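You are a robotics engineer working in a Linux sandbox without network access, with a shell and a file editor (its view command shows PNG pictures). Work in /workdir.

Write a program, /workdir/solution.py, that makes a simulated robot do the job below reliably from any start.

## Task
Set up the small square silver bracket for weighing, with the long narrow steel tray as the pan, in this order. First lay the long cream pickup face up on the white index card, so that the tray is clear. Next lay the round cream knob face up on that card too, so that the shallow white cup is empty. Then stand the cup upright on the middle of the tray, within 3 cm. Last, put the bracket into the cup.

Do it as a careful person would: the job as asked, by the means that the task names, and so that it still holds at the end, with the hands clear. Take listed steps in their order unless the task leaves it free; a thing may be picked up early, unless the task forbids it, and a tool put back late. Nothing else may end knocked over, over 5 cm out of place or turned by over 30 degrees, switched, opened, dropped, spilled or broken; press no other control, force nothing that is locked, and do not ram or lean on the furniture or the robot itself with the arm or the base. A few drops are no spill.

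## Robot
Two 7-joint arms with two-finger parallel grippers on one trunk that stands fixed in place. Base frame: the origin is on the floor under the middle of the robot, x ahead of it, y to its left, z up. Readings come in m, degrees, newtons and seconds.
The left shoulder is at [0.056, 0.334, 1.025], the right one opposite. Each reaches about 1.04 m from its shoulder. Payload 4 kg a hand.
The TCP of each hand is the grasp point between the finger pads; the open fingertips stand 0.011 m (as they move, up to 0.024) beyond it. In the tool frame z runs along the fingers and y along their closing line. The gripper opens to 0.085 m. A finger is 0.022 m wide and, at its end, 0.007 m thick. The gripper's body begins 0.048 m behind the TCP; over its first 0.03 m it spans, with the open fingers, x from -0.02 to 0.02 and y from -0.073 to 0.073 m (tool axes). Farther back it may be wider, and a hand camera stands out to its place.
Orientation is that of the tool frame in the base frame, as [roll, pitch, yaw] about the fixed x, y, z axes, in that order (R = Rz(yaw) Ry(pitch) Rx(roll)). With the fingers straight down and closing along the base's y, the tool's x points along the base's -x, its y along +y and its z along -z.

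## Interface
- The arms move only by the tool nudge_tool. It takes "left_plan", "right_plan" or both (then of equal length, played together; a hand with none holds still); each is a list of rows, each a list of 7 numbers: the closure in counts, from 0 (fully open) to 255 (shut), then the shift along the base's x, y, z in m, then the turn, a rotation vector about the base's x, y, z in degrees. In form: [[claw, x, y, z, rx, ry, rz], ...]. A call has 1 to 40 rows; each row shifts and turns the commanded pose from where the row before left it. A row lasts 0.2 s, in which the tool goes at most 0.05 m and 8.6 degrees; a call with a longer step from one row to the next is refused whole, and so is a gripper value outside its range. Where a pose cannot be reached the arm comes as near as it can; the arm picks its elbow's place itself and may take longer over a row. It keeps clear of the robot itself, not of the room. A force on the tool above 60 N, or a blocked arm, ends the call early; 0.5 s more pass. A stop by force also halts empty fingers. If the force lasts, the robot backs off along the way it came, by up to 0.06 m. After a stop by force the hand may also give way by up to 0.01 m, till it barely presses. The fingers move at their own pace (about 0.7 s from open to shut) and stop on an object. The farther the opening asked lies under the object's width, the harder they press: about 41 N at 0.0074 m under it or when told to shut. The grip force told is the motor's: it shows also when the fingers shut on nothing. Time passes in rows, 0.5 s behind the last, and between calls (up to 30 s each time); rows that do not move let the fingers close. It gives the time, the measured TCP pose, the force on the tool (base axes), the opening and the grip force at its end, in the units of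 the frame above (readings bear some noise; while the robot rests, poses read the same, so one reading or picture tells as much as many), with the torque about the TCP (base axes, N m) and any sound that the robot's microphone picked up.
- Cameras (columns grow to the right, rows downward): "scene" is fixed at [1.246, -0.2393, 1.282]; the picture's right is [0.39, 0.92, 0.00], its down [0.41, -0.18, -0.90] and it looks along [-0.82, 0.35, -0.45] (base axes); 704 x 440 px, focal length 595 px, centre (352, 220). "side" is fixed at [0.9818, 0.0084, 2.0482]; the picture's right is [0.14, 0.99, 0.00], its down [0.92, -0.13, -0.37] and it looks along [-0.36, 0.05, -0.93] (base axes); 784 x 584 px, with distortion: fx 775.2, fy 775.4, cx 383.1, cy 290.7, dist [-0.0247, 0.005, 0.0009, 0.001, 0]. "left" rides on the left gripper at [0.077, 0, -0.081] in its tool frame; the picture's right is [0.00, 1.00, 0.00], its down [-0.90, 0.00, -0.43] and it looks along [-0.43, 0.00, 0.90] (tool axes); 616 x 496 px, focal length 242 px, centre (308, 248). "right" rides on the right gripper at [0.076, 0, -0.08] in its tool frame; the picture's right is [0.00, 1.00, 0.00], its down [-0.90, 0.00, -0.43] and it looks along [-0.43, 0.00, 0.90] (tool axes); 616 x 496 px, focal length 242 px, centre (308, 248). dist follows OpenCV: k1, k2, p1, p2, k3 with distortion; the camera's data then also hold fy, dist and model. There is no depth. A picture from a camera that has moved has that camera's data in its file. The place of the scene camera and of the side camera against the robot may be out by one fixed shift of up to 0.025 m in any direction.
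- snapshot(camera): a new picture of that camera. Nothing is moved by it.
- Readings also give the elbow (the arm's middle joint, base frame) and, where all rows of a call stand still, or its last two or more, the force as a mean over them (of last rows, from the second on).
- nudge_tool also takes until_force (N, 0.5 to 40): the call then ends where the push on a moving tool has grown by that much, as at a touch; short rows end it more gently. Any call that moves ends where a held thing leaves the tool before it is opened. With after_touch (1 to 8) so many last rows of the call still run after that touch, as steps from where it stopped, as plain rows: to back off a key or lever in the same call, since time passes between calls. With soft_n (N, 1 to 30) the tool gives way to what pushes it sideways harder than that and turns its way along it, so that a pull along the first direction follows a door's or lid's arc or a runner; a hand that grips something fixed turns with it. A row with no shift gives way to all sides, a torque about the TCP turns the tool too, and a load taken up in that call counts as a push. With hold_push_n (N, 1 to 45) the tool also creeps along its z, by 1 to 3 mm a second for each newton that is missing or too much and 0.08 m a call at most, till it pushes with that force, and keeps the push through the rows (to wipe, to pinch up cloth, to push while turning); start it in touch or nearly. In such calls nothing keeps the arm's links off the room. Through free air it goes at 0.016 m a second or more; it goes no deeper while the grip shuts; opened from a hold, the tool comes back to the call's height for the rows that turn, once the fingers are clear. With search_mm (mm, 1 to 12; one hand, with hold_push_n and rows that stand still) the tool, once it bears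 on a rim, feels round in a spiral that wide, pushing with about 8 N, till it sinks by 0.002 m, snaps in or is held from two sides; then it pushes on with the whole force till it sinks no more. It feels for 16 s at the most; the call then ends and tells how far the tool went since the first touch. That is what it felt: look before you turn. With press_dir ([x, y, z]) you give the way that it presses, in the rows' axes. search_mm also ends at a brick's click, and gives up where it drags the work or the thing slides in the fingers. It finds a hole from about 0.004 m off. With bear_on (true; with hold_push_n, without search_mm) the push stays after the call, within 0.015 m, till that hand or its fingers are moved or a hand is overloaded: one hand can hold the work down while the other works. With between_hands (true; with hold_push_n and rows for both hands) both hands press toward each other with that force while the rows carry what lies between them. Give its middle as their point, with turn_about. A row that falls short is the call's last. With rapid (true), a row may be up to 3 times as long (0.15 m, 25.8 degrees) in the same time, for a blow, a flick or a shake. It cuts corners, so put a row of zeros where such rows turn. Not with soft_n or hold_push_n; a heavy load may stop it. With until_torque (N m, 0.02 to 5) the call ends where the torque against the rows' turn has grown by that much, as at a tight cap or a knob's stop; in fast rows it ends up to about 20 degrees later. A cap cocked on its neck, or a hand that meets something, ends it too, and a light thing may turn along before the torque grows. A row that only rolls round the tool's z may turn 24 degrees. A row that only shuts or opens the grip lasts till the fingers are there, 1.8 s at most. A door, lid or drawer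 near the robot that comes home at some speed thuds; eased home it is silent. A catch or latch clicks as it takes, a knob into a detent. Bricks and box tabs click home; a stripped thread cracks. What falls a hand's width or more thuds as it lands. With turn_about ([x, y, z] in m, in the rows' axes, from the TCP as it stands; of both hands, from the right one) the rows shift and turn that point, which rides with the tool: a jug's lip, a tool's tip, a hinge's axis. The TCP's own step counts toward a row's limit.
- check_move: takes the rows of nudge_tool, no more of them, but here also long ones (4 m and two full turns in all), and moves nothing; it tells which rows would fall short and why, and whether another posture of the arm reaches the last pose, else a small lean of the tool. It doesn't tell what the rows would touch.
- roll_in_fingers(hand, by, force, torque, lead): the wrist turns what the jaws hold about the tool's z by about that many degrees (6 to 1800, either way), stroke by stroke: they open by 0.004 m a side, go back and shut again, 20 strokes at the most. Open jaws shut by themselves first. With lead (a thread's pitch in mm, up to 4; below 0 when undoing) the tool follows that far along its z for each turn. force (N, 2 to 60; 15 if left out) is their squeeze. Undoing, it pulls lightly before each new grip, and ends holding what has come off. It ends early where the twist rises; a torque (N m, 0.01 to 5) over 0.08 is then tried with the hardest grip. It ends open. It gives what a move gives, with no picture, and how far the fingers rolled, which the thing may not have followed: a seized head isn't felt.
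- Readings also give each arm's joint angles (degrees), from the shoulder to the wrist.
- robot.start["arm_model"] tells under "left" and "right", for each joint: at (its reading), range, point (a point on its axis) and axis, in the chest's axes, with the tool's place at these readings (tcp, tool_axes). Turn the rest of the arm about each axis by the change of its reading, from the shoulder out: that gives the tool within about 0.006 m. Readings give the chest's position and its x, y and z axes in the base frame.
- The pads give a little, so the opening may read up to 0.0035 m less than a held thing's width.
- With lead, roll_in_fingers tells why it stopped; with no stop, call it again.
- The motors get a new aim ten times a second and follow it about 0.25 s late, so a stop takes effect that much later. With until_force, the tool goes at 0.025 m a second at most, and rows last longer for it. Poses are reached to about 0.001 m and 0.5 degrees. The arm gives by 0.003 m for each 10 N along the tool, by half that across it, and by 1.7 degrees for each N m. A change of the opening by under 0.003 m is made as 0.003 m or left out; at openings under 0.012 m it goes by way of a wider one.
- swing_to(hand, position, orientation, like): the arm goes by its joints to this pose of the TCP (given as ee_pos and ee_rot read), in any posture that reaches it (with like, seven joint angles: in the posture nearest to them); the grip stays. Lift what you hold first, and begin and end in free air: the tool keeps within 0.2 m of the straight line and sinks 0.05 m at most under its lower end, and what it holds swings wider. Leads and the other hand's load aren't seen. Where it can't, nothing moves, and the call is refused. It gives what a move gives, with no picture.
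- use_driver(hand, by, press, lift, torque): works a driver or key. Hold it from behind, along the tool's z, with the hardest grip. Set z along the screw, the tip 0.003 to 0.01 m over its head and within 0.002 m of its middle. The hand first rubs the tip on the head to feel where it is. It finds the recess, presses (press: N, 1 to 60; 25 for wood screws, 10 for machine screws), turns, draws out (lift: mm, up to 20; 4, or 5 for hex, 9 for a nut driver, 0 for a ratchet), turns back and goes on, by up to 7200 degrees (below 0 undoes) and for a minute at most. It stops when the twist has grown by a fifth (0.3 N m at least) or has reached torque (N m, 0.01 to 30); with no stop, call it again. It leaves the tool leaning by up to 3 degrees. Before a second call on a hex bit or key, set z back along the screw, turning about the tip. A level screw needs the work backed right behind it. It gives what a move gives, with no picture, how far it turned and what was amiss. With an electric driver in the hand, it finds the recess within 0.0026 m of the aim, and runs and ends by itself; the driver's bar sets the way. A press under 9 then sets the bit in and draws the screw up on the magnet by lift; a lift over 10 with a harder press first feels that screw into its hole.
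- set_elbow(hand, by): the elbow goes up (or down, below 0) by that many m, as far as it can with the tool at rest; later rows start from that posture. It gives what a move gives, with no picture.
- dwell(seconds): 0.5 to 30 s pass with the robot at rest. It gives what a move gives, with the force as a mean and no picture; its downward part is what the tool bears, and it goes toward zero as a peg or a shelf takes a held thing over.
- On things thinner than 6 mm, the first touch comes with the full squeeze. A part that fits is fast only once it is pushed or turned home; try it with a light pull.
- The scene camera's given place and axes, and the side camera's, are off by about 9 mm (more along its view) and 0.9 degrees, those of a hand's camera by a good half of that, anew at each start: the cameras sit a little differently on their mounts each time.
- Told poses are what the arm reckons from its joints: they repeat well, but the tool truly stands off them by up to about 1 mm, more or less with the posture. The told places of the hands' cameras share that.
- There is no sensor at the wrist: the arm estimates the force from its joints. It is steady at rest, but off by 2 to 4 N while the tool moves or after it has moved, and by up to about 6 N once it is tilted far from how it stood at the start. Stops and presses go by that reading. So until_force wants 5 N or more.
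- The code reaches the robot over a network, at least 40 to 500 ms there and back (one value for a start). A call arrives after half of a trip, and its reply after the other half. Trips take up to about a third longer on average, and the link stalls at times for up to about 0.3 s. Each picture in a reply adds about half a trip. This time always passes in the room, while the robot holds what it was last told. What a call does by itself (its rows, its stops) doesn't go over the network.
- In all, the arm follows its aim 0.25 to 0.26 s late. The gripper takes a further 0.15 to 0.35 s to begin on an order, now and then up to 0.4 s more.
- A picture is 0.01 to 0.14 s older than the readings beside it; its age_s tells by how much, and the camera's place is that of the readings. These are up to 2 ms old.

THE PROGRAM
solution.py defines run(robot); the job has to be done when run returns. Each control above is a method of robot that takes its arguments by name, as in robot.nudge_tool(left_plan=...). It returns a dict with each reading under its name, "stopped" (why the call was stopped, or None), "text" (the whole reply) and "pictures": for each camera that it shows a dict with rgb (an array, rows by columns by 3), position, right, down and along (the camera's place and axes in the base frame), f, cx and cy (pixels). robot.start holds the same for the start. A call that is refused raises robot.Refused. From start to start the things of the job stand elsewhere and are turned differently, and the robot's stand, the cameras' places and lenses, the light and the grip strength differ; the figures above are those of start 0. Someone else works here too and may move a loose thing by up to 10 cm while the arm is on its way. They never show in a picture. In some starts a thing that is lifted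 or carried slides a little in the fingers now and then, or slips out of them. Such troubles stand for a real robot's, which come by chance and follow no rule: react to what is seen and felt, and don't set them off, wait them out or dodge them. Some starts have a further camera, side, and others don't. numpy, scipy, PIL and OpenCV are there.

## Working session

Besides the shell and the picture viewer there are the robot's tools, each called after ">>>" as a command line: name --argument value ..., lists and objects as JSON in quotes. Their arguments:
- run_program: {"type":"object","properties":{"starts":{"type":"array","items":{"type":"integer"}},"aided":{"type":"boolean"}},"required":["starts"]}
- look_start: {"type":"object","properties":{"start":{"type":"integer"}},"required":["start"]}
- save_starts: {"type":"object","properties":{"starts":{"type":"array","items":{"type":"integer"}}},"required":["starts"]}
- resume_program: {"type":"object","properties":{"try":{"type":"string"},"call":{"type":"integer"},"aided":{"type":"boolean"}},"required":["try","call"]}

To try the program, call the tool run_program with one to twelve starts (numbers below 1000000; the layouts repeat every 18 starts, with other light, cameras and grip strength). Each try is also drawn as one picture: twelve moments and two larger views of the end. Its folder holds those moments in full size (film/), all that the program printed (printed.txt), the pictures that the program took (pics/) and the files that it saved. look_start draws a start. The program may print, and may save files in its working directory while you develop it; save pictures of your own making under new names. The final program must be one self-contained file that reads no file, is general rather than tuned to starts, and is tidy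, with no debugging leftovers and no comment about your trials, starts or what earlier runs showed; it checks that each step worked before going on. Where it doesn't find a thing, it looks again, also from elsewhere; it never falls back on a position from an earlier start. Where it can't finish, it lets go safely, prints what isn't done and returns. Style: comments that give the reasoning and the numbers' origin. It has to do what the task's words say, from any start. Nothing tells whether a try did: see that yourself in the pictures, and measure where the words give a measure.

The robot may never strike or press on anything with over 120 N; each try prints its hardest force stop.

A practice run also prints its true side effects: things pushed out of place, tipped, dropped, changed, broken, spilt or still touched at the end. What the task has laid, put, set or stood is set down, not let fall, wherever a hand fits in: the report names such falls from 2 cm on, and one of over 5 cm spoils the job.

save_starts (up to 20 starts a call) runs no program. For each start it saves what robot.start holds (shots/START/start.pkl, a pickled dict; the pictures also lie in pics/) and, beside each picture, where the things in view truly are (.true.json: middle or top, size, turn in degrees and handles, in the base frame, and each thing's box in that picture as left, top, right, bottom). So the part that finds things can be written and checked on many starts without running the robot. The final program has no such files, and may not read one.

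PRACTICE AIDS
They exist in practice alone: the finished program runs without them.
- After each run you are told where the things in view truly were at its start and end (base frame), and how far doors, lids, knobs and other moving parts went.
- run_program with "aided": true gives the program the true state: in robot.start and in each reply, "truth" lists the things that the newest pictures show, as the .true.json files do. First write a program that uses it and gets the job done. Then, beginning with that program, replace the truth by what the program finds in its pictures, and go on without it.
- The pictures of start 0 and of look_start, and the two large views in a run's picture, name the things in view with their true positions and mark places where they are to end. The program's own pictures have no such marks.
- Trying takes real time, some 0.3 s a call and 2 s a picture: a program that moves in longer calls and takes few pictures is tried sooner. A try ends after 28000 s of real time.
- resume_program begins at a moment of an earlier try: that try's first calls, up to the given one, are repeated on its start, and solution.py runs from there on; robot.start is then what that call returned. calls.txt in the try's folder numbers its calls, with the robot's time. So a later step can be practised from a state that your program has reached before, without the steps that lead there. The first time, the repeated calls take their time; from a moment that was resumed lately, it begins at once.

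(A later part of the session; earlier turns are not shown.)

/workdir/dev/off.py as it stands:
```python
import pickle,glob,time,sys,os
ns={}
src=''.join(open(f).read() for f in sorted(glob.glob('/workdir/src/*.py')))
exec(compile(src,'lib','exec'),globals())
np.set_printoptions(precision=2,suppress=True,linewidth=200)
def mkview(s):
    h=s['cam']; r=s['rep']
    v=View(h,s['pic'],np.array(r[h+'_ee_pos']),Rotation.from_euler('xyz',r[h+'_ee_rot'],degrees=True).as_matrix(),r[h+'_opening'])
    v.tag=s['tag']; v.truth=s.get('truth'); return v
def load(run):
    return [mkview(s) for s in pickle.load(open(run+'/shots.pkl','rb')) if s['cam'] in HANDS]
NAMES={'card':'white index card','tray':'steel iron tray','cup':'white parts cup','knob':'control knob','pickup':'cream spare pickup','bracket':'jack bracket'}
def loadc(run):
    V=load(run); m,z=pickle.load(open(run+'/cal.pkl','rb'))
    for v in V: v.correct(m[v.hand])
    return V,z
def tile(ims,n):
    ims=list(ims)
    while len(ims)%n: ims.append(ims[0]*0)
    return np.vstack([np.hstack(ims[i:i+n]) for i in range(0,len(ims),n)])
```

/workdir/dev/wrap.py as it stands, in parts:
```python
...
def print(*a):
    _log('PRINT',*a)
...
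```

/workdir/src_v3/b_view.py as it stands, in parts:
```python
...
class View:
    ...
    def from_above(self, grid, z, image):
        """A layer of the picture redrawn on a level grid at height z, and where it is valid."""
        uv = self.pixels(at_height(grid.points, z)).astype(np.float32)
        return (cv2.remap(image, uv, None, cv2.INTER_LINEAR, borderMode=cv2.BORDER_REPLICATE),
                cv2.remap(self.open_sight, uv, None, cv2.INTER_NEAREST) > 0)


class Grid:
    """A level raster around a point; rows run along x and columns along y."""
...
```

>>> run_program --starts '[4000,4001,4002,4003,4004,4005,4006,4007,4008,4009,4010,4011]'

```text
start 4000: the program ran to its end; ended at 244 s after 99 calls; force stops 0; side effects: none; picture: runs/028_start4000/film.png
truly, at the start (base frame, m): cream spare pickup middle [0.605, 0.067, 0.811], turned 117.0 degrees; white index card middle [0.605, -0.19, 0.8], turned -90.0 degrees; control knob middle [0.625, 0.33, 0.81], turned -90.0 degrees; white parts cup middle [0.625, 0.33, 0.815], turned -90.0 degrees; steel iron tray top [0.605, 0.08, 0.804], turned -90.0 degrees; jack bracket middle [0.65, -0.29, 0.802], turned -114.0 degrees; steel iron tray middle [0.605, 0.08, 0.806], turned -90.0 degrees; nine volt battery middle [0.705, -0.172, 0.808], turned -90.0 degrees
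truly, at the end (base frame, m): cream spare pickup middle [0.619, -0.182, 0.808], turned 90.0 degrees; white index card middle [0.605, -0.19, 0.8], turned -90.0 degrees; control knob middle [0.585, -0.154, 0.806], turned -102.0 degrees; white parts cup middle [0.604, 0.077, 0.827], turned -92.0 degrees; steel iron tray top [0.605, 0.08, 0.804], turned -90.0 degrees; jack bracket middle [0.605, 0.08, 0.818], turned -52.0 degrees; nine volt battery middle [0.705, -0.172, 0.808], turned -90.0 degrees; rubber stamp middle [0.85, -0.41, 0.839], turned -90.0 degrees
truly, parts that move: third tuning peg turns from 0 (shut) to 360 (open) degrees: 0 at the start, 0 to 0 on the way, 0 at the end; second tuning peg turns from 0 (shut) to 360 (open) degrees: 0 at the start, 0 to 0 on the way, 0 at the end; first tuning peg turns from 0 (shut) to 360 (open) degrees: 0 at the start, 0 to 0 on the way, 0 at the end; third string post turns from 0 (shut) to 360 (open) degrees: 0 at the start, 0 to 0 on the way, 0 at the end; second string post turns from 0 (shut) to 360 (open) degrees: 0 at the start, 0 to 0 on the way, 0 at the end; ink pad lid turns from 0 (shut) to 115 (open) degrees: -0 at the start, -0 to -0 on the way, -0 at the end
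All four steps are done.

start 4001: the program ran to its end; ended at 845 s after 374 calls; force stops 0; side effects: none; picture: runs/028_start4001/film.png
truly, at the start (base frame, m): cream spare pickup middle [0.697, 0.094, 0.811], turned -73.0 degrees; white index card middle [0.705, -0.14, 0.8], turned -90.0 degrees; control knob middle [0.725, 0.38, 0.81], turned -90.0 degrees; white parts cup middle [0.725, 0.38, 0.815], turned -90.0 degrees; steel iron tray top [0.705, 0.13, 0.804], turned -90.0 degrees; jack bracket middle [0.739, -0.244, 0.802], turned -35.0 degrees; steel iron tray middle [0.705, 0.13, 0.806], turned -90.0 degrees
truly, at the end (base frame, m): cream spare pickup middle [0.69, -0.134, 0.808], turned -81.0 degrees; white index card middle [0.705, -0.14, 0.8], turned -90.0 degrees; control knob middle [0.726, -0.107, 0.806], turned -75.0 degrees; white parts cup middle [0.702, 0.134, 0.827], turned -95.0 degrees; steel iron tray top [0.702, 0.132, 0.804], turned -91.0 degrees; jack bracket middle [0.717, 0.043, 0.806], turned -25.0 degrees
truly, parts that move: ink pad lid turns from 0 (shut) to 115 (open) degrees: -0 at the start, -0 to -0 on the way, -0 at the end; third tuning peg turns from 0 (shut) to 360 (open) degrees: 0 at the start, 0 to 0 on the way, 0 at the end; second tuning peg turns from 0 (shut) to 360 (open) degrees: 0 at the start, 0 to 0 on the way, 0 at the end; third string post turns from 0 (shut) to 360 (open) degrees: 0 at the start, 0 to 0 on the way, 0 at the end; second string post turns from 0 (shut) to 360 (open) degrees: 0 at the start, 0 to 0 on the way, 0 at the end; first tuning peg turns from 0 (shut) to 360 (open) degrees: 0 at the start, 0 to 0 on the way, 0 at the end; sixth string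 post turns from 0 (shut) to 360 (open) degrees: -0 at the start, -0 to -0 on the way, -0 at the end; first string post turns from 0 (shut) to 360 (open) degrees: 0 at the start, 0 to 0 on the way, 0 at the end
Looking again: stopped in row 20 (left hand): the held thing left the tool; the commanded pose is now the measured one
Looking again: stopped in row 18 (right hand): the held thing left the tool; the commanded pose is now the measured one
Looking again: stopped in row 9 (left hand): the held thing left the tool; the commanded pose is now the measured one
Looking again: the bracket is not squarely between the fingers
Looking again: the left hand fell short of its pose
Looking again: the bracket is not squarely between the fingers
Looking again: the bracket is not squarely between the fingers
Looking again: the left hand fell short of its pose
Looking again: the bracket is not squarely between the fingers
Looking again: the fingers met something on their way down to the bracket
Looking again: the fingers met something on their way down to the bracket
Looking again: the bracket is not seen where it was
Looking again: the fingers met something on their way down to the bracket
Looking again: the right hand fell short of its pose
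Looking again: the fingers met something on their way down to the bracket
Looking again: the fingers met something on their way down to the bracket
Looking again: the bracket is not seen where it was
Looking again: the fingers met something on their way down to the bracket
Looking again: the bracket is not seen where it was
Looking again: the bracket is not seen where it was
Looking again: the bracket is not squarely between the fingers
Not done: put the bracket into the cup

start 4002: the program ran to its end; ended at 275 s after 112 calls; force stops 0; side effects: none; picture: runs/028_start4002/film.png
truly, at the start (base frame, m): cream spare pickup middle [0.649, 0.132, 0.811], turned 87.0 degrees; white index card middle [0.655, -0.24, 0.8], turned -90.0 degrees; control knob middle [0.675, 0.28, 0.81], turned -90.0 degrees; white parts cup middle [0.675, 0.28, 0.815], turned -90.0 degrees; steel iron tray top [0.655, 0.03, 0.804], turned -90.0 degrees; jack bracket middle [0.723, -0.275, 0.802], turned 116.0 degrees; steel iron tray middle [0.655, 0.03, 0.806], turned -90.0 degrees
truly, at the end (base frame, m): cream spare pickup middle [0.669, -0.234, 0.808], turned 90.0 degrees; white index card middle [0.655, -0.24, 0.8], turned -90.0 degrees; control knob middle [0.637, -0.205, 0.806], turned -113.0 degrees; white parts cup middle [0.655, 0.033, 0.827], turned -79.0 degrees; steel iron tray top [0.655, 0.03, 0.804], turned -90.0 degrees; jack bracket middle [0.653, 0.027, 0.818], turned 117.0 degrees; nine volt battery middle [0.755, -0.222, 0.808], turned -90.0 degrees
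truly, parts that move: third tuning peg turns from 0 (shut) to 360 (open) degrees: 0 at the start, 0 to 0 on the way, 0 at the end; second tuning peg turns from 0 (shut) to 360 (open) degrees: 0 at the start, 0 to 0 on the way, 0 at the end; third string post turns from 0 (shut) to 360 (open) degrees: 0 at the start, 0 to 0 on the way, 0 at the end; second string post turns from 0 (shut) to 360 (open) degrees: 0 at the start, 0 to 0 on the way, 0 at the end; first tuning peg turns from 0 (shut) to 360 (open) degrees: 0 at the start, 0 to 0 on the way, 0 at the end; first string post turns from 0 (shut) to 360 (open) degrees: 0 at the start, 0 to 0 on the way, 0 at the end; fourth string post turns from 0 (shut) to 360 (open) degrees: -0 at the start, -0 to -0 on the way, -0 at the end; fifth string post turns from 0 (shut) to 360 (open) degrees: -0 at the start, -0 to -0 on the way, -0 at the end
Looking again: the bracket has been moved
All four steps are done.

start 4003: the program ran to its end; ended at 278 s after 112 calls; force stops 0; side effects: none; picture: runs/028_start4003/film.png
truly, at the start (base frame, m): cream spare pickup middle [0.655, 0.084, 0.811], turned 93.0 degrees; white index card middle [0.655, -0.19, 0.8], turned -90.0 degrees; control knob middle [0.675, 0.33, 0.81], turned -90.0 degrees; white parts cup middle [0.675, 0.33, 0.815], turned -90.0 degrees; steel iron tray top [0.655, 0.08, 0.804], turned -90.0 degrees; jack bracket middle [0.802, -0.131, 0.802], turned 77.0 degrees
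truly, at the end (base frame, m): cream spare pickup middle [0.668, -0.182, 0.808], turned 90.0 degrees; white index card middle [0.655, -0.19, 0.8], turned -90.0 degrees; control knob middle [0.639, -0.154, 0.806], turned -100.0 degrees; white parts cup middle [0.653, 0.078, 0.827], turned -91.0 degrees; steel iron tray top [0.655, 0.08, 0.804], turned -90.0 degrees; jack bracket middle [0.657, 0.077, 0.818], turned 125.0 degrees
truly, parts that move: third tuning peg turns from 0 (shut) to 360 (open) degrees: 0 at the start, 0 to 0 on the way, 0 at the end; third string post turns from 0 (shut) to 360 (open) degrees: 0 at the start, 0 to 0 on the way, 0 at the end; second tuning peg turns from 0 (shut) to 360 (open) degrees: 0 at the start, 0 to 0 on the way, 0 at the end; second string post turns from 0 (shut) to 360 (open) degrees: 0 at the start, 0 to 0 on the way, 0 at the end; first tuning peg turns from 0 (shut) to 360 (open) degrees: 0 at the start, 0 to 0 on the way, 0 at the end; first string post turns from 0 (shut) to 360 (open) degrees: 0 at the start, 0 to 0 on the way, 0 at the end; fourth string post turns from 0 (shut) to 360 (open) degrees: -0 at the start, -0 to -0 on the way, -0 at the end; fifth string post turns from 0 (shut) to 360 (open) degrees: -0 at the start, -0 to -0 on the way, -0 at the end
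Looking again: the pickup has been moved
All four steps are done.

start 4004: the program ran to its end; ended at 264 s after 100 calls; force stops 0; side effects: none; picture: runs/028_start4004/film.png
truly, at the start (base frame, m): cream spare pickup middle [0.755, 0.0, 0.811], turned -90.0 degrees; white index card middle [0.755, -0.19, 0.8], turned -90.0 degrees; control knob middle [0.775, 0.33, 0.81], turned -90.0 degrees; white parts cup middle [0.775, 0.33, 0.815], turned -90.0 degrees; steel iron tray top [0.755, 0.08, 0.804], turned -90.0 degrees; jack bracket middle [0.858, 0.135, 0.802], turned -42.0 degrees; steel iron tray middle [0.755, 0.08, 0.806], turned -90.0 degrees
truly, at the end (base frame, m): cream spare pickup middle [0.768, -0.198, 0.808], turned -90.0 degrees; white index card middle [0.755, -0.19, 0.8], turned -90.0 degrees; control knob middle [0.738, -0.154, 0.806], turned -110.0 degrees; white parts cup middle [0.756, 0.083, 0.827], turned -88.0 degrees; steel iron tray top [0.755, 0.08, 0.804], turned -90.0 degrees; jack bracket middle [0.755, 0.082, 0.818], turned -20.0 degrees
truly, parts that move: third tuning peg turns from 0 (shut) to 360 (open) degrees: 0 at the start, 0 to 0 on the way, 0 at the end; first tuning peg turns from 0 (shut) to 360 (open) degrees: 0 at the start, 0 to 0 on the way, 0 at the end; second tuning peg turns from 0 (shut) to 360 (open) degrees: 0 at the start, 0 to 0 on the way, 0 at the end
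All four steps are done.

start 4005: the program ran to its end; ended at 282 s after 99 calls; force stops 0; side effects: none; picture: runs/028_start4005/film.png
truly, at the start (base frame, m): cream spare pickup middle [0.702, -0.056, 0.811], turned -115.0 degrees; white index card middle [0.705, -0.24, 0.8], turned -90.0 degrees; control knob middle [0.725, 0.28, 0.81], turned -90.0 degrees; white parts cup middle [0.725, 0.28, 0.815], turned -90.0 degrees; steel iron tray top [0.705, 0.03, 0.804], turned -90.0 degrees; jack bracket middle [0.789, -0.335, 0.802], turned -93.0 degrees; steel iron tray middle [0.705, 0.03, 0.806], turned -90.0 degrees
truly, at the end (base frame, m): cream spare pickup middle [0.72, -0.231, 0.808], turned -91.0 degrees; white index card middle [0.705, -0.24, 0.8], turned -90.0 degrees; control knob middle [0.688, -0.202, 0.806], turned -111.0 degrees; white parts cup middle [0.706, 0.033, 0.827], turned -85.0 degrees; steel iron tray top [0.705, 0.03, 0.804], turned -90.0 degrees; jack bracket middle [0.706, 0.033, 0.818], turned -59.0 degrees
truly, parts that move: third tuning peg turns from 0 (shut) to 360 (open) degrees: 0 at the start, 0 to 0 on the way, 0 at the end; second tuning peg turns from 0 (shut) to 360 (open) degrees: 0 at the start, 0 to 0 on the way, 0 at the end; first tuning peg turns from 0 (shut) to 360 (open) degrees: 0 at the start, 0 to 0 on the way, 0 at the end; ink pad lid turns from 0 (shut) to 115 (open) degrees: -0 at the start, -0 to -0 on the way, -0 at the end
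All four steps are done.

start 4006: the program ran to its end; ended at 253 s after 98 calls; force stops 0; side effects: none; picture: runs/028_start4006/film.png
truly, at the start (base frame, m): cream spare pickup middle [0.658, 0.064, 0.811], turned 61.0 degrees; white index card middle [0.655, -0.19, 0.8], turned -90.0 degrees; control knob middle [0.675, 0.33, 0.81], turned -90.0 degrees; white parts cup middle [0.675, 0.33, 0.815], turned -90.0 degrees; steel iron tray top [0.655, 0.08, 0.804], turned -90.0 degrees; jack bracket middle [0.779, 0.132, 0.802], turned 34.0 degrees; steel iron tray middle [0.655, 0.08, 0.806], turned -90.0 degrees; nine volt battery middle [0.755, -0.172, 0.808], turned -90.0 degrees
truly, at the end (base frame, m): cream spare pickup middle [0.668, -0.182, 0.808], turned 90.0 degrees; white index card middle [0.655, -0.19, 0.8], turned -90.0 degrees; control knob middle [0.634, -0.152, 0.806], turned -115.0 degrees; white parts cup middle [0.654, 0.077, 0.827], turned -94.0 degrees; steel iron tray top [0.655, 0.08, 0.804], turned -90.0 degrees; jack bracket middle [0.654, 0.078, 0.818], turned 67.0 degrees
truly, parts that move: third tuning peg turns from 0 (shut) to 360 (open) degrees: 0 at the start, 0 to 0 on the way, 0 at the end; third string post turns from 0 (shut) to 360 (open) degrees: 0 at the start, 0 to 0 on the way, 0 at the end; second tuning peg turns from 0 (shut) to 360 (open) degrees: 0 at the start, 0 to 0 on the way, 0 at the end; second string post turns from 0 (shut) to 360 (open) degrees: 0 at the start, 0 to 0 on the way, 0 at the end; first tuning peg turns from 0 (shut) to 360 (open) degrees: 0 at the start, 0 to 0 on the way, 0 at the end; first string post turns from 0 (shut) to 360 (open) degrees: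 0 at the start, 0 to 0 on the way, 0 at the end; fourth string post turns from 0 (shut) to 360 (open) degrees: -0 at the start, -0 to -0 on the way, -0 at the end; fifth string post turns from 0 (shut) to 360 (open) degrees: -0 at the start, -0 to -0 on the way, -0 at the end
All four steps are done.

start 4007: the program ran to its end; ended at 266 s after 99 calls; force stops 0; side effects: none; picture: runs/028_start4007/film.png
truly, at the start (base frame, m): cream spare pickup middle [0.655, -0.05, 0.811], turned -90.0 degrees; white index card middle [0.655, -0.24, 0.8], turned -90.0 degrees; control knob middle [0.675, 0.28, 0.81], turned -90.0 degrees; white parts cup middle [0.675, 0.28, 0.815], turned -90.0 degrees; steel iron tray top [0.655, 0.03, 0.804], turned -90.0 degrees; jack bracket middle [0.815, -0.241, 0.802], turned -30.0 degrees; steel iron tray middle [0.655, 0.03, 0.806], turned -90.0 degrees; nine volt battery middle [0.755, -0.222, 0.808], turned -90.0 degrees
truly, at the end (base frame, m): cream spare pickup middle [0.669, -0.231, 0.808], turned -90.0 degrees; white index card middle [0.655, -0.24, 0.8], turned -90.0 degrees; control knob middle [0.635, -0.206, 0.806], turned -84.0 degrees; white parts cup middle [0.652, 0.032, 0.827], turned -86.0 degrees; steel iron tray top [0.655, 0.03, 0.804], turned -90.0 degrees; jack bracket middle [0.653, 0.034, 0.818], turned 32.0 degrees; nine volt battery middle [0.755, -0.222, 0.808], turned -90.0 degrees
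truly, parts that move: third tuning peg turns from 0 (shut) to 360 (open) degrees: 0 at the start, 0 to 0 on the way, 0 at the end; second tuning peg turns from 0 (shut) to 360 (open) degrees: 0 at the start, 0 to 0 on the way, 0 at the end; third string post turns from 0 (shut) to 360 (open) degrees: 0 at the start, 0 to 0 on the way, 0 at the end; first tuning peg turns from 0 (shut) to 360 (open) degrees: 0 at the start, 0 to 0 on the way, 0 at the end; second string post turns from 0 (shut) to 360 (open) degrees: 0 at the start, 0 to 0 on the way, 0 at the end; sixth string post turns from 0 (shut) to 360 (open) degrees: -0 at the start, -0 to -0 on the way, -0 at the end; sixth tuning peg turns from 0 (shut) to 360 (open) degrees: -0 at the start, -0 to -0 on the way, -0 at the end; ink pad lid turns from 0 (shut) to 115 (open) degrees: -0 at the start, -0 to -0 on the way, -0 at the end
All four steps are done.

start 4008: the program ran to its end; ended at 246 s after 98 calls; force stops 0; side effects: none; picture: runs/028_start4008/film.png
truly, at the start (base frame, m): cream spare pickup middle [0.602, -0.129, 0.811], turned 118.0 degrees; white index card middle [0.605, -0.34, 0.8], turned -90.0 degrees; control knob middle [0.625, 0.18, 0.81], turned -90.0 degrees; white parts cup middle [0.625, 0.18, 0.815], turned -90.0 degrees; steel iron tray top [0.605, -0.07, 0.804], turned -90.0 degrees; jack bracket middle [0.693, -0.178, 0.802], turned 53.0 degrees; steel iron tray middle [0.605, -0.07, 0.806], turned -90.0 degrees; nine volt battery middle [0.705, -0.322, 0.808], turned -90.0 degrees; third tuning peg middle [0.898, 0.217, 0.833], turned to 0.0 degrees (shut 0.0, open 360.0)
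truly, at the end (base frame, m): cream spare pickup middle [0.619, -0.348, 0.808], turned -90.0 degrees; white index card middle [0.605, -0.34, 0.8], turned -90.0 degrees; control knob middle [0.585, -0.341, 0.806], turned -133.0 degrees; white parts cup middle [0.606, -0.067, 0.827], turned -75.0 degrees; steel iron tray top [0.605, -0.07, 0.804], turned -90.0 degrees; jack bracket middle [0.605, -0.067, 0.818], turned 117.0 degrees; nine volt battery middle [0.705, -0.322, 0.808], turned -90.0 degrees
truly, parts that move: third tuning peg turns from 0 (shut) to 360 (open) degrees: 0 at the start, 0 to 0 on the way, 0 at the end; second tuning peg turns from 0 (shut) to 360 (open) degrees: 0 at the start, 0 to 0 on the way, 0 at the end; first tuning peg turns from 0 (shut) to 360 (open) degrees: 0 at the start, 0 to 0 on the way, 0 at the end; third string post turns from 0 (shut) to 360 (open) degrees: 0 at the start, 0 to 0 on the way, 0 at the end; second string post turns from 0 (shut) to 360 (open) degrees: 0 at the start, 0 to 0 on the way, 0 at the end; first string post turns from 0 (shut) to 360 (open) degrees: 0 at the start, 0 to 0 on the way, 0 at the end; sixth string post turns from 0 (shut) to 360 (open) degrees: -0 at the start, -0 to -0 on the way, -0 at the end; fifth string post turns from 0 (shut) to 360 (open) degrees: -0 at the start, -0 to -0 on the way, -0 at the end
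All four steps are done.

start 4009: the program ran to its end; ended at 258 s after 98 calls; force stops 0; side effects: none; picture: runs/028_start4009/film.png
truly, at the start (base frame, m): cream spare pickup middle [0.596, 0.119, 0.811], turned -81.0 degrees; white index card middle [0.605, -0.14, 0.8], turned -90.0 degrees; control knob middle [0.625, 0.38, 0.81], turned -90.0 degrees; white parts cup middle [0.625, 0.38, 0.815], turned -90.0 degrees; steel iron tray top [0.605, 0.13, 0.804], turned -90.0 degrees; jack bracket middle [0.768, 0.14, 0.802], turned 25.0 degrees; steel iron tray middle [0.605, 0.13, 0.806], turned -90.0 degrees; nine volt battery middle [0.705, -0.122, 0.808], turned -90.0 degrees
truly, at the end (base frame, m): cream spare pickup middle [0.62, -0.131, 0.808], turned -90.0 degrees; white index card middle [0.605, -0.14, 0.8], turned -90.0 degrees; control knob middle [0.589, -0.115, 0.806], turned -83.0 degrees; white parts cup middle [0.605, 0.127, 0.827], turned -97.0 degrees; steel iron tray top [0.605, 0.13, 0.804], turned -90.0 degrees; jack bracket middle [0.604, 0.127, 0.818], turned 69.0 degrees; steel iron tray middle [0.605, 0.13, 0.806], turned -90.0 degrees; ink pad lid middle [0.835, -0.465, 0.814], turned to -0.0 degrees (shut 0.0, open 115.0)
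truly, parts that move: third tuning peg turns from 0 (shut) to 360 (open) degrees: 0 at the start, 0 to 0 on the way, 0 at the end; second tuning peg turns from 0 (shut) to 360 (open) degrees: 0 at the start, 0 to 0 on the way, 0 at the end; ink pad lid turns from 0 (shut) to 115 (open) degrees: -0 at the start, -0 to -0 on the way, -0 at the end; third string post turns from 0 (shut) to 360 (open) degrees: 0 at the start, 0 to 0 on the way, 0 at the end
All four steps are done.

start 4010: the program ran to its end; ended at 298 s after 118 calls; force stops 0; side effects: none; picture: runs/028_start4010/film.png
truly, at the start (base frame, m): cream spare pickup middle [0.705, 0.0, 0.811], turned -90.0 degrees; white index card middle [0.705, -0.19, 0.8], turned -90.0 degrees; control knob middle [0.725, 0.33, 0.81], turned -90.0 degrees; white parts cup middle [0.725, 0.33, 0.815], turned -90.0 degrees; steel iron tray top [0.705, 0.08, 0.804], turned -90.0 degrees; jack bracket middle [0.739, -0.28, 0.802], turned -61.0 degrees; steel iron tray middle [0.705, 0.08, 0.806], turned -90.0 degrees
truly, at the end (base frame, m): cream spare pickup middle [0.72, -0.181, 0.808], turned -90.0 degrees; white index card middle [0.705, -0.19, 0.8], turned -90.0 degrees; control knob middle [0.688, -0.151, 0.806], turned -95.0 degrees; white parts cup middle [0.707, 0.083, 0.827], turned -88.0 degrees; steel iron tray top [0.705, 0.08, 0.804], turned -90.0 degrees; jack bracket middle [0.706, 0.082, 0.818], turned 33.0 degrees
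truly, parts that move: third tuning peg turns from 0 (shut) to 360 (open) degrees: 0 at the start, 0 to 0 on the way, 0 at the end; second tuning peg turns from 0 (shut) to 360 (open) degrees: 0 at the start, 0 to 0 on the way, 0 at the end; third string post turns from 0 (shut) to 360 (open) degrees: 0 at the start, 0 to 0 on the way, 0 at the end; first tuning peg turns from 0 (shut) to 360 (open) degrees: 0 at the start, 0 to 0 on the way, 0 at the end; second string post turns from 0 (shut) to 360 (open) degrees: 0 at the start, 0 to 0 on the way, 0 at the end; first string post turns from 0 (shut) to 360 (open) degrees: 0 at the start, 0 to 0 on the way, 0 at the end; fourth string post turns from 0 (shut) to 360 (open) degrees: -0 at the start, -0 to -0 on the way, -0 at the end; fifth string post turns from 0 (shut) to 360 (open) degrees: -0 at the start, -0 to -0 on the way, -0 at the end
Looking again: stopped in row 18 (right hand): the held thing left the tool; the commanded pose is now the measured one
All four steps are done.

start 4011: the program ran to its end; ended at 324 s after 128 calls; force stops 0; side effects: none; picture: runs/028_start4011/film.png
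truly, at the start (base frame, m): cream spare pickup middle [0.668, 0.128, 0.811], turned -90.0 degrees; white index card middle [0.655, -0.19, 0.8], turned -90.0 degrees; control knob middle [0.675, 0.33, 0.81], turned -90.0 degrees; white parts cup middle [0.675, 0.33, 0.815], turned -90.0 degrees; steel iron tray top [0.655, 0.08, 0.804], turned -90.0 degrees; jack bracket middle [0.745, 0.102, 0.802], turned 60.0 degrees; steel iron tray middle [0.655, 0.08, 0.806], turned -90.0 degrees; nine volt battery middle [0.755, -0.172, 0.808], turned -90.0 degrees
truly, at the end (base frame, m): cream spare pickup middle [0.669, -0.18, 0.808], turned -90.0 degrees; white index card middle [0.655, -0.19, 0.8], turned -90.0 degrees; control knob middle [0.639, -0.154, 0.806], turned -137.0 degrees; white parts cup middle [0.656, 0.08, 0.827], turned -94.0 degrees; steel iron tray top [0.655, 0.08, 0.804], turned -90.0 degrees; jack bracket middle [0.656, 0.081, 0.818], turned 67.0 degrees
truly, parts that move: third tuning peg turns from 0 (shut) to 360 (open) degrees: 0 at the start, 0 to 0 on the way, 0 at the end; second tuning peg turns from 0 (shut) to 360 (open) degrees: 0 at the start, 0 to 0 on the way, 0 at the end; third string post turns from 0 (shut) to 360 (open) degrees: 0 at the start, 0 to 0 on the way, 0 at the end; second string post turns from 0 (shut) to 360 (open) degrees: 0 at the start, 0 to 0 on the way, 0 at the end; first tuning peg turns from 0 (shut) to 360 (open) degrees: 0 at the start, 0 to 0 on the way, 0 at the end; ink pad lid turns from 0 (shut) to 115 (open) degrees: -0 at the start, -0 to -0 on the way, -0 at the end; first string post turns from 0 (shut) to 360 (open) degrees: 0 at the start, 0 to 0 on the way, 0 at the end; fourth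 string post turns from 0 (shut) to 360 (open) degrees: -0 at the start, -0 to -0 on the way, -0 at the end
Looking again: the pickup has been moved
Looking again: stopped in row 15 (left hand): the held thing left the tool; the commanded pose is now the measured one
All four steps are done.
```

View /workdir/runs/028_start4001/film.png

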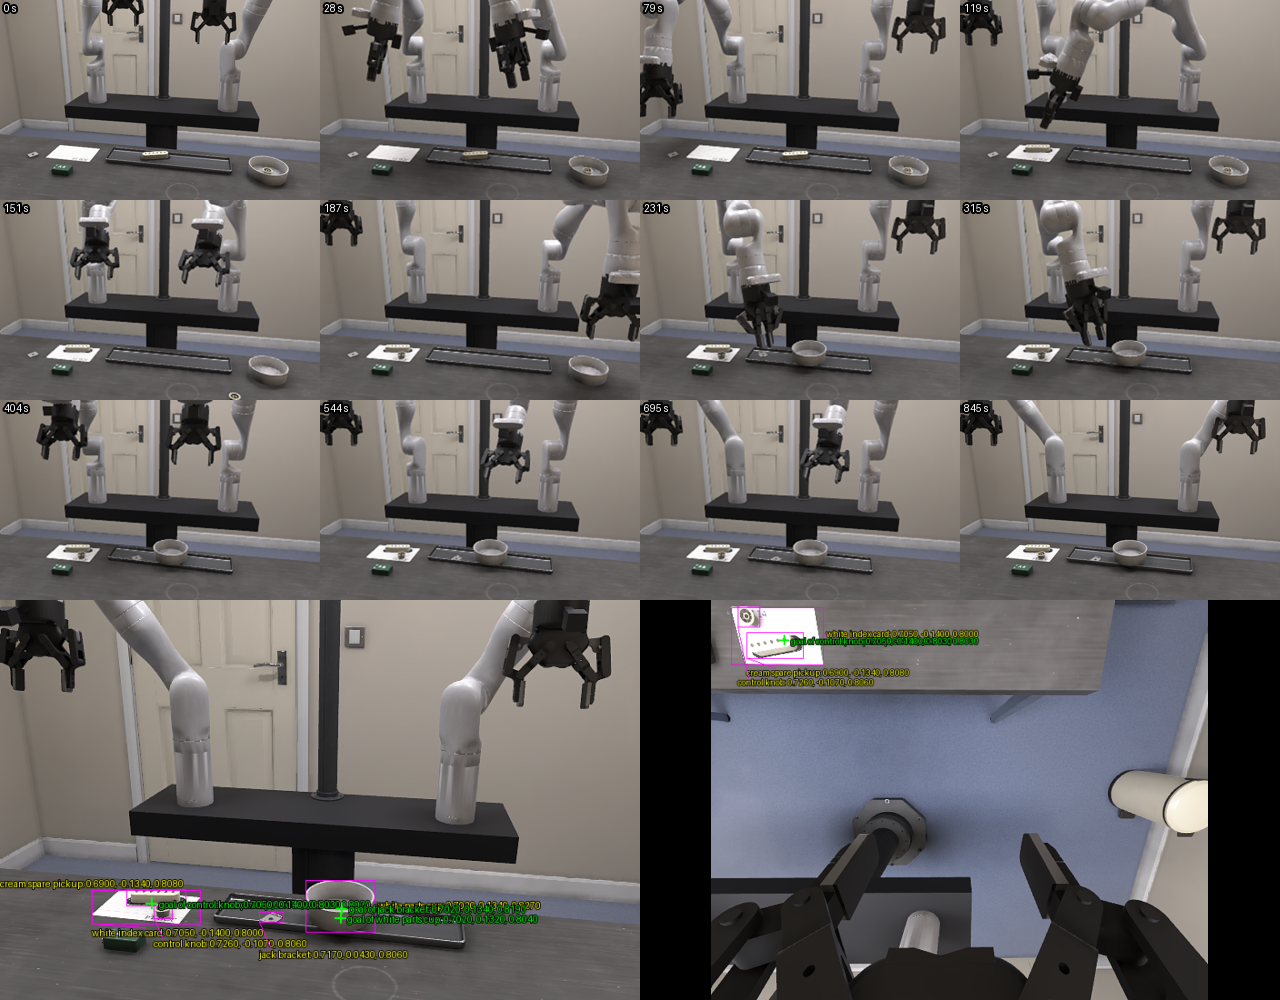

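```bash
cd /workdir; ls runs/028_start4001 runs/028_start4001/pics | head -30; sed -n 100,175p runs/028_start4001/calls.txt | cut -c1-220
```

```text
runs/028_start4001:
calls.txt
film
film.png
pics
printed.txt
solution.py

runs/028_start4001/pics:
000_left.json
000_left.png
000_right.json
000_right.png
000_scene.json
000_scene.png
000_side.json
000_side.png
008_left.json
008_left.png
009_right.json
009_right.png
012_left.json
012_left.png
013_right.json
013_right.png
015_left.json
015_left.png
016_right.json
016_right.png
019_left.json
100 224.1 s nudge_tool
101 224.9 s nudge_tool
102 226.7 s nudge_tool
103 230.8 s nudge_tool
104 232.2 s nudge_tool
105 234.1 s nudge_tool
106 235.9 s nudge_tool
107 239.2 s nudge_tool
108 239.2 s snapshot
109 239.4 s snapshot
110 241.7 s nudge_tool
111 241.7 s snapshot
112 241.8 s snapshot
113 256.7 s nudge_tool
114 259.1 s nudge_tool
115 259.2 s snapshot
116 261.1 s nudge_tool
117 262.2 s nudge_tool
118 262.3 s snapshot
119 267.0 s nudge_tool
120 267.8 s nudge_tool
121 270.1 s nudge_tool
122 272.7 s nudge_tool
123 274.3 s nudge_tool
124 276.4 s nudge_tool
125 278.2 s nudge_tool
126 280.4 s nudge_tool
127 280.4 s snapshot
128 280.6 s snapshot
129 281.9 s nudge_tool
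130 282.0 s snapshot
131 282.1 s snapshot
132 299.0 s nudge_tool
133 300.8 s nudge_tool
134 300.8 s snapshot
135 306.8 s nudge_tool
136 311.4 s nudge_tool
137 311.5 s snapshot
138 314.0 s nudge_tool
139 315.2 s nudge_tool
140 315.3 s snapshot
141 324.1 s nudge_tool
142 325.1 s nudge_tool
143 326.6 s nudge_tool
144 328.4 s nudge_tool
145 330.4 s nudge_tool
146 332.4 s nudge_tool
147 334.8 s nudge_tool
148 334.8 s snapshot
149 334.9 s snapshot
150 336.3 s nudge_tool
151 336.4 s snapshot
152 336.5 s snapshot
153 352.1 s nudge_tool
154 355.3 s nudge_tool
155 355.4 s snapshot
156 358.1 s nudge_tool
157 359.9 s nudge_tool
158 364.1 s nudge_tool
159 364.2 s snapshot
160 364.4 s snapshot
161 365.8 s nudge_tool
162 365.9 s snapshot
163 366.0 s snapshot
164 381.6 s nudge_tool
165 383.8 s nudge_tool
166 383.9 s snapshot
167 385.8 s nudge_tool
168 386.9 s nudge_tool
169 387.0 s snapshot
170 392.0 s nudge_tool
171 392.8 s nudge_tool
172 395.0 s nudge_tool
173 396.8 s nudge_tool
174 398.7 s nudge_tool
175 400.5 s nudge_tool
```

```bash
cd /workdir; ls runs/028_start4001/pics | grep png | tr '\n' ' '; cat dev/crop.py | head -30; python3 -c "
import json;print(json.load(open('runs/028_start4001/pics/012_left.json')))"
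```

```text
000_left.png 000_right.png 000_scene.png 000_side.png 008_left.png 009_right.png 012_left.png 013_right.png 015_left.png 016_right.png 019_left.png 020_right.png 022_left.png 023_right.png 026_left.png 027_right.png 045_left.png 048_left.png 054_left.png 060_left.png 062_left.png 066_left.png 076_left.png 077_right.png 080_left.png 081_right.png 085_left.png 088_left.png 093_left.png 099_left.png 102_left.png 105_left.png 110_left.png 116_left.png 119_right.png 123_right.png 133_left.png 134_right.png 136_left.png 137_right.png 141_left.png 144_left.png 154_left.png 155_right.png 157_left.png 158_right.png 162_left.png 165_right.png 169_right.png 178_left.png 179_right.png 181_left.png 182_right.png 186_left.png 190_left.png 191_right.png 193_left.png 194_right.png 198_right.png 201_right.png 210_left.png 211_right.png 213_left.png 214_right.png 217_left.png 220_left.png 230_left.png 231_right.png 233_left.png 234_right.png 238_left.png 242_left.png 243_right.png 245_left.png 246_right.png 250_right.png 253_right.png 261_left.png 262_right.png 264_left.png 265_right.png 269_left.png 272_left.png 276_left.png 277_right.png 279_left.png 280_right.png 284_left.png 287_left.png 291_left.png 292_right.png 294_left.png 295_right.png 298_right.png 301_left.png 302_right.png 304_left.png 305_right.png 308_left.png 311_left.png 316_left.png 317_right.png 319_left.png 320_right.png 323_right.png 327_left.png 328_right.png 330_left.png 331_right.png 335_left.png 338_left.png 342_left.png 343_right.png 345_left.png 346_right.png 350_left.png 353_left.png 357_left.png 358_right.png 360_left.png 361_right.png 364_right.png 367_left.png 368_right.png 370_left.png 371_right.png 375_left.png 378_left.png 382_left.png 383_right.png 385_left.png 386_right.png 389_right.png 392_left.png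 393_right.png 395_left.png 396_right.png 399_right.png 401_left.png 402_right.png 404_left.png 405_right.png 408_left.png 411_left.png # crop.py kind:run#idx ... -> rectified crops with the true outline
exec(open('/workdir/dev/off.py').read())
ims=[]; C={}
for a in sys.argv[2:]:
    k,rest=a.split(':'); run,i=rest.split('#'); run='/workdir/runs/'+run.replace('s','_start',1)
    if run not in C: C.clear(); C[run]=loadc(run)
    V,z=C[run]; v=V[int(i)]; T=v.truth[NAMES[k]]
    half={'tray':0.19,'card':0.09,'cup':0.07,'pickup':0.06}.get(k,0.04)
    g=Grid(T['centre'][:2],half,half/150); im,val=v.from_above(g,T['foot_top_z'][1],v.rgb)
    im=(im*(0.4+0.6*val[...,None])).astype(np.uint8)[:301,:301,::-1][::-1,::-1].copy(); cv2.putText(im,a,(3,14),0,0.5,(0,0,255),1); ims.append(im)
cv2.imwrite('/workdir/pics/show.png',tile(ims,int(sys.argv[1])))
{'position': [0.671, 0.1263, 1.125], 'right': [-0.9388, -0.3448, 0.0008], 'down': [-0.3448, 0.9387, 0.0048], 'along': [-0.0024, 0.0043, -1.0], 'f': 242.5, 'cx': 308.0, 'cy': 248.0, 'age_s': 0.111}
```

```bash
cd /workdir; cat > dev/crop2.py <<'E'
# crop2.py run x y z half ncols idx... : rectified crops from a run's own pics (uncalibrated)
import sys,glob,json,cv2,numpy as np
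run=sys.argv[1]; x,y,z,half=map(float,sys.argv[2:6]); n=int(sys.argv[6]); ims=[]
for i in sys.argv[7:]:
    f=glob.glob(f'/workdir/runs/{run}/pics/{int(i):03d}_*.png')[0]; c=json.load(open(f[:-3]+'json')); im=cv2.imread(f)
    u=np.linspace(half,-half,300); X,Y=np.meshgrid(x+u,y+u,indexing='ij'); P=np.dstack([X,Y,X*0+z])-c['position']
    L=P@np.array([c['right'],c['down'],c['along']]).T; uv=(L[...,:2]/L[...,2:]*c['f']+[c['cx']-.5,c['cy']-.5]).astype(np.float32)
    o=cv2.remap(im,uv,None,cv2.INTER_CUBIC); cv2.putText(o,f.split('/')[-1][:-4],(3,14),0,0.5,(0,0,255),1); ims.append(o)
while len(ims)%n: ims.append(ims[0]*0)
cv2.imwrite('/workdir/pics/show.png',np.vstack([np.hstack(ims[i:i+n]) for i in range(0,len(ims),n)]))
E
python3 dev/crop2.py 028_start4001 0.71 0.04 0.806 0.06 5 141 144 162 165 169 186 198 201 217 220 238 250 253 269 272 284 287 298 308 311
```

```text
(no output)
```

View /workdir/pics/show.png

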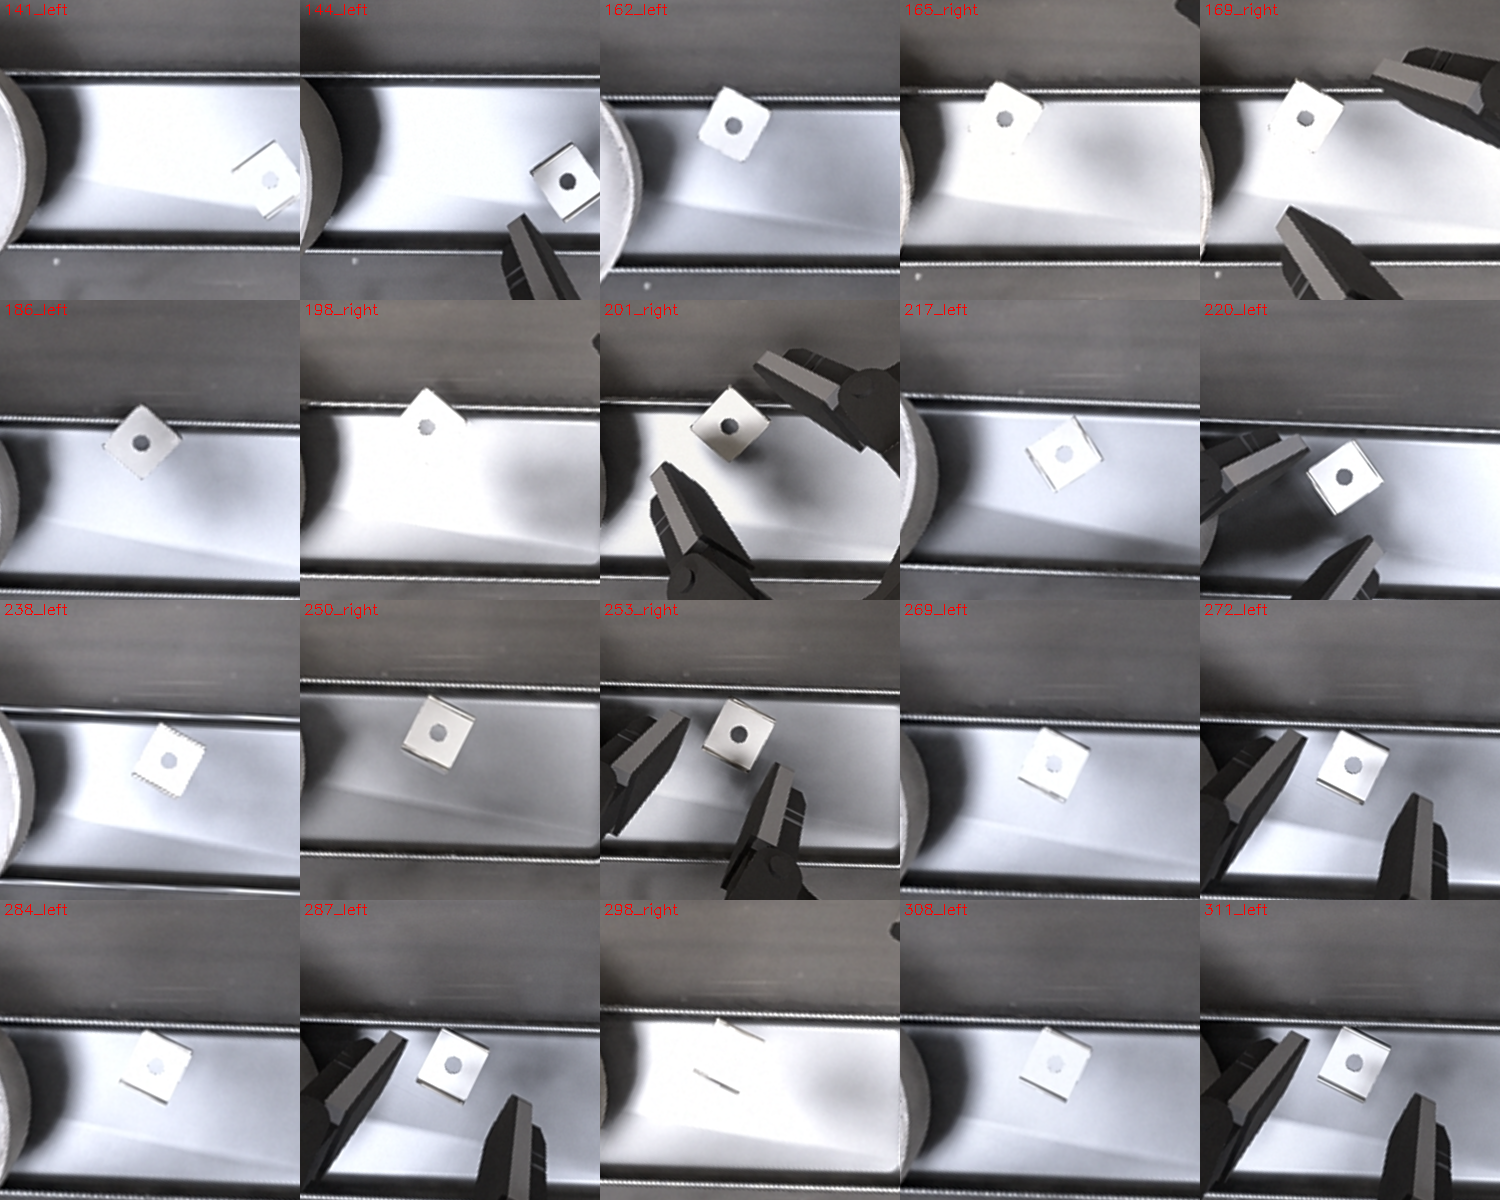

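```bash
cd /workdir
for s in 3001 3003 3005; do echo == $s; grep -n "DROP\|TRUE MOVE.*knob\|Looking" runs/027_start$s/log.txt | cut -c1-170 | tail -12; done
```

```text
== 3001
25:[117.1 c44] PRINT DROP pickup row 11/21 h25 -> [0.605, 0.027, 0.811] tilt 0
26:[117.1 c44] PRINT Looking again: dev drop
39:[159.4 c63] PRINT DROP pickup row 7/15 h26 -> [0.609, 0.001, 0.816] tilt 6
40:[159.4 c63] PRINT Looking again: dev drop
64:[240.9 c98] PRINT DROP knob row 41/45 h24 -> [0.606, -0.071, 0.806] tilt 1
65:[240.9 c98] PRINT Looking again: dev drop
78:[282.7 c117] PRINT DROP knob row 3/17 h23 -> [0.606, -0.071, 0.806] tilt 1
79:[282.7 c117] PRINT Looking again: dev drop
92:[318.4 c136] PRINT DROP knob row 5/17 h23 -> [0.603, -0.083, 0.81] tilt 76
93:[318.4 c136] PRINT Looking again: dev drop
110:[386.7 c189] PRINT Looking again: the knob has not been found
== 3003
26:[116.6 c44] PRINT Looking again: dev drop
40:[153.4 c63] PRINT DROP pickup row 14/21 h25 -> [0.67, 0.013, 0.811] tilt 0
41:[153.4 c63] PRINT Looking again: dev drop
52:[186.1 c75] PRINT Looking again: the pickup has been moved
76:[261.2 c110] PRINT DROP knob row 6/43 h38 -> [0.674, 0.332, 0.81] tilt 0
77:[261.2 c110] PRINT Looking again: dev drop
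90:[310.7 c129] PRINT DROP knob row 3/43 h31 -> [0.674, 0.333, 0.81] tilt 0
91:[310.7 c129] PRINT Looking again: dev drop
104:[361.0 c148] PRINT DROP knob row 8/43 h37 -> [0.686, 0.335, 0.81] tilt 0
105:[361.0 c148] PRINT Looking again: dev drop
119:[400.5 c163] PRINT Looking again: stopped in row 16 (left hand): the held thing left the tool; the commanded pose is now the measured one
136:[471.6 c218] PRINT Looking again: the knob has not been found
== 3005
26:[130.1 c45] PRINT DROP pickup row 24/34 h15 -> [0.768, 0.227, 0.807] tilt 0
27:[130.1 c45] PRINT Looking again: dev drop
40:[174.1 c64] PRINT DROP pickup row 9/30 h12 -> [0.828, 0.203, 0.807] tilt 0
41:[174.1 c64] PRINT Looking again: dev drop
65:[253.6 c98] PRINT DROP knob row 7/43 h38 -> [0.713, 0.396, 0.814] tilt 76
66:[253.6 c98] PRINT Looking again: dev drop
83:[336.4 c150] PRINT Looking again: the knob has not been found
```

```bash
cd /workdir; cat dev/t_knobviews.py; python3 dev/t_fallen.py 027_start3001 027_start3003 027_start3005
```

```text
exec(open('/workdir/dev/off.py').read())
ims=[]
for r in sys.argv[1:]:
    V,z=loadc('/workdir/runs/'+r); c=[]
    for i,v in enumerate(V):
        T=v.truth.get('control knob')
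        if not T or T['tilt']<30: continue
        p=np.array(T['centre']); uv=v.pixels(p); d=v.eye-p
        if not(20<uv[0]<596 and 20<uv[1]<476) or not v.open_sight[int(uv[1]),int(uv[0])]: continue
        c.append((np.linalg.norm(d),math.degrees(math.acos(d[2]/np.linalg.norm(d))),i))
    c.sort(); print(r,[(i,round(d,2),round(a)) for d,a,i in c[:12]],len(c))
    for d,a,i in c[:4]+c[8::max(1,len(c)//5)][:4]:
        v=V[i]; T=v.truth['control knob']; g=Grid(T['centre'][:2],0.03,0.03/75); im,_=v.from_above(g,T['centre'][2],v.rgb)
        im=im[:151,:151,::-1][::-1,::-1].copy(); cv2.putText(im,f'{i} {d:.2f} {a:.0f}',(2,12),0,0.4,(0,0,255),1); ims.append(im)
    while len(ims)%8: ims.append(ims[0]*0)
cv2.imwrite('/workdir/pics/show.png',tile(ims,8))
3001 #46 d0.22 a23 t76 | kno 0.12 far 0.30 | tip 0.54 y-110 e1.7 far 0.52 | upt 0.29 far 0.31
3001 #51 d0.21 a18 t76 | kno 0.13 far 0.32 | tip 0.33 y  89 e7.0 far 0.49 | upt 0.17 far 0.32
3001 #52 d0.22 a30 t76 | kno 0.11 far 0.24 | tip 0.40 y  75 e4.8 far 0.48 | upt 0.19 far 0.31
3001 #53 d0.20 a3 t76 | kno 0.20 far 0.29 | tip 0.57 y-105 e1.4 far 0.47 | upt 0.24 far 0.32
3001 #83 d0.21 a30 t76 | kno 0.13 far 0.24 | tip 0.23 y-171 e1.7 far 0.49 | upt 0.19 far 0.31
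3001 #84 d0.20 a3 t76 | kno 0.21 far 0.31 | tip 0.55 y-106 e1.7 far 0.48 | upt 0.26 far 0.30
3003 #63 d0.22 a12 t180 | kno 0.25 far 0.22 | tip 0.43 y 161 e1.9 far 0.46 | upt 0.79 far 0.32
3003 #64 d0.23 a24 t180 | kno 0.36 far 0.26 | tip 0.48 y-152 e2.6 far 0.46 | upt 0.77 far 0.27
3003 #65 d0.22 a6 t180 | kno 0.10 far 0.25 | tip 0.40 y -29 e1.6 far 0.35 | upt 0.81 far 0.27
3003 #66 d0.24 a24 t180 | kno 0.38 far 0.20 | tip 0.47 y -54 e0.6 far 0.43 | upt 0.82 far 0.25
3003 #67 d0.23 a26 t180 | kno 0.34 far 0.17 | tip 0.44 y-142 e1.3 far 0.45 | upt 0.80 far 0.23
3003 #68 d0.25 a30 t180 | kno 0.05 far 0.34 | tip 0.48 y -32 e2.2 far 0.47 | upt 0.75 far 0.25
3005 #32 d0.23 a13 t76 | kno 0.15 far 0.25 | tip 0.50 y 110 e1.1 far 0.37 | upt 0.30 far 0.27
3005 #37 d0.21 a20 t76 | kno 0.25 far 0.19 | tip 0.47 y 113 e1.3 far 0.41 | upt 0.36 far 0.23
3005 #38 d0.21 a31 t76 | kno 0.17 far 0.28 | tip 0.46 y 109 e1.2 far 0.48 | upt 0.34 far 0.22
3005 #39 d0.19 a8 t76 | kno 0.20 far 0.19 | tip 0.70 y 112 e1.0 far 0.33 | upt 0.39 far 0.27
3005 #40 d0.20 a11 t76 | kno 0.22 far 0.21 | tip 0.60 y 112 e1.2 far 0.43 | upt 0.36 far 0.29
3005 #41 d0.20 a23 t76 | kno 0.17 far 0.25 | tip 0.43 y 113 e1.4 far 0.44 | upt 0.32 far 0.25
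3005 #42 d0.19 a11 t76 | kno 0.10 far 0.19 | tip 0.62 y 108 e1.3 far 0.47 | upt 0.22 far 0.26
3005 #69 d0.21 a31 t76 | kno 0.14 far 0.30 | tip 0.49 y 108 e1.0 far 0.42 | upt 0.34 far 0.25
```

```bash
cd /workdir; cat > dev/t_kv2.py <<'E'
exec(open('/workdir/dev/off.py').read())
ims=[]
for r,ids in (('027_start3001',(46,51,52,53,83)),('027_start3005',(32,37,38,39,41))):
    V,z=loadc('/workdir/runs/'+r)
    for i in ids:
        v=V[i]; T=v.truth['control knob']; g=Grid(T['centre'][:2],0.025,0.025/150); im,_=v.from_above(g,T['centre'][2],v.rgb)
        d=v.eye-np.array(T['centre'])
        im=im[:301,:301,::-1][::-1,::-1].copy(); cv2.putText(im,f'{i} eye {d[0]:.2f} {d[1]:.2f} {d[2]:.2f}',(2,12),0,0.45,(0,0,255),1); ims.append(im)
cv2.imwrite('/workdir/pics/show.png',tile(ims,5))
E
python3 dev/t_kv2.py
```

```text
(no output)
```

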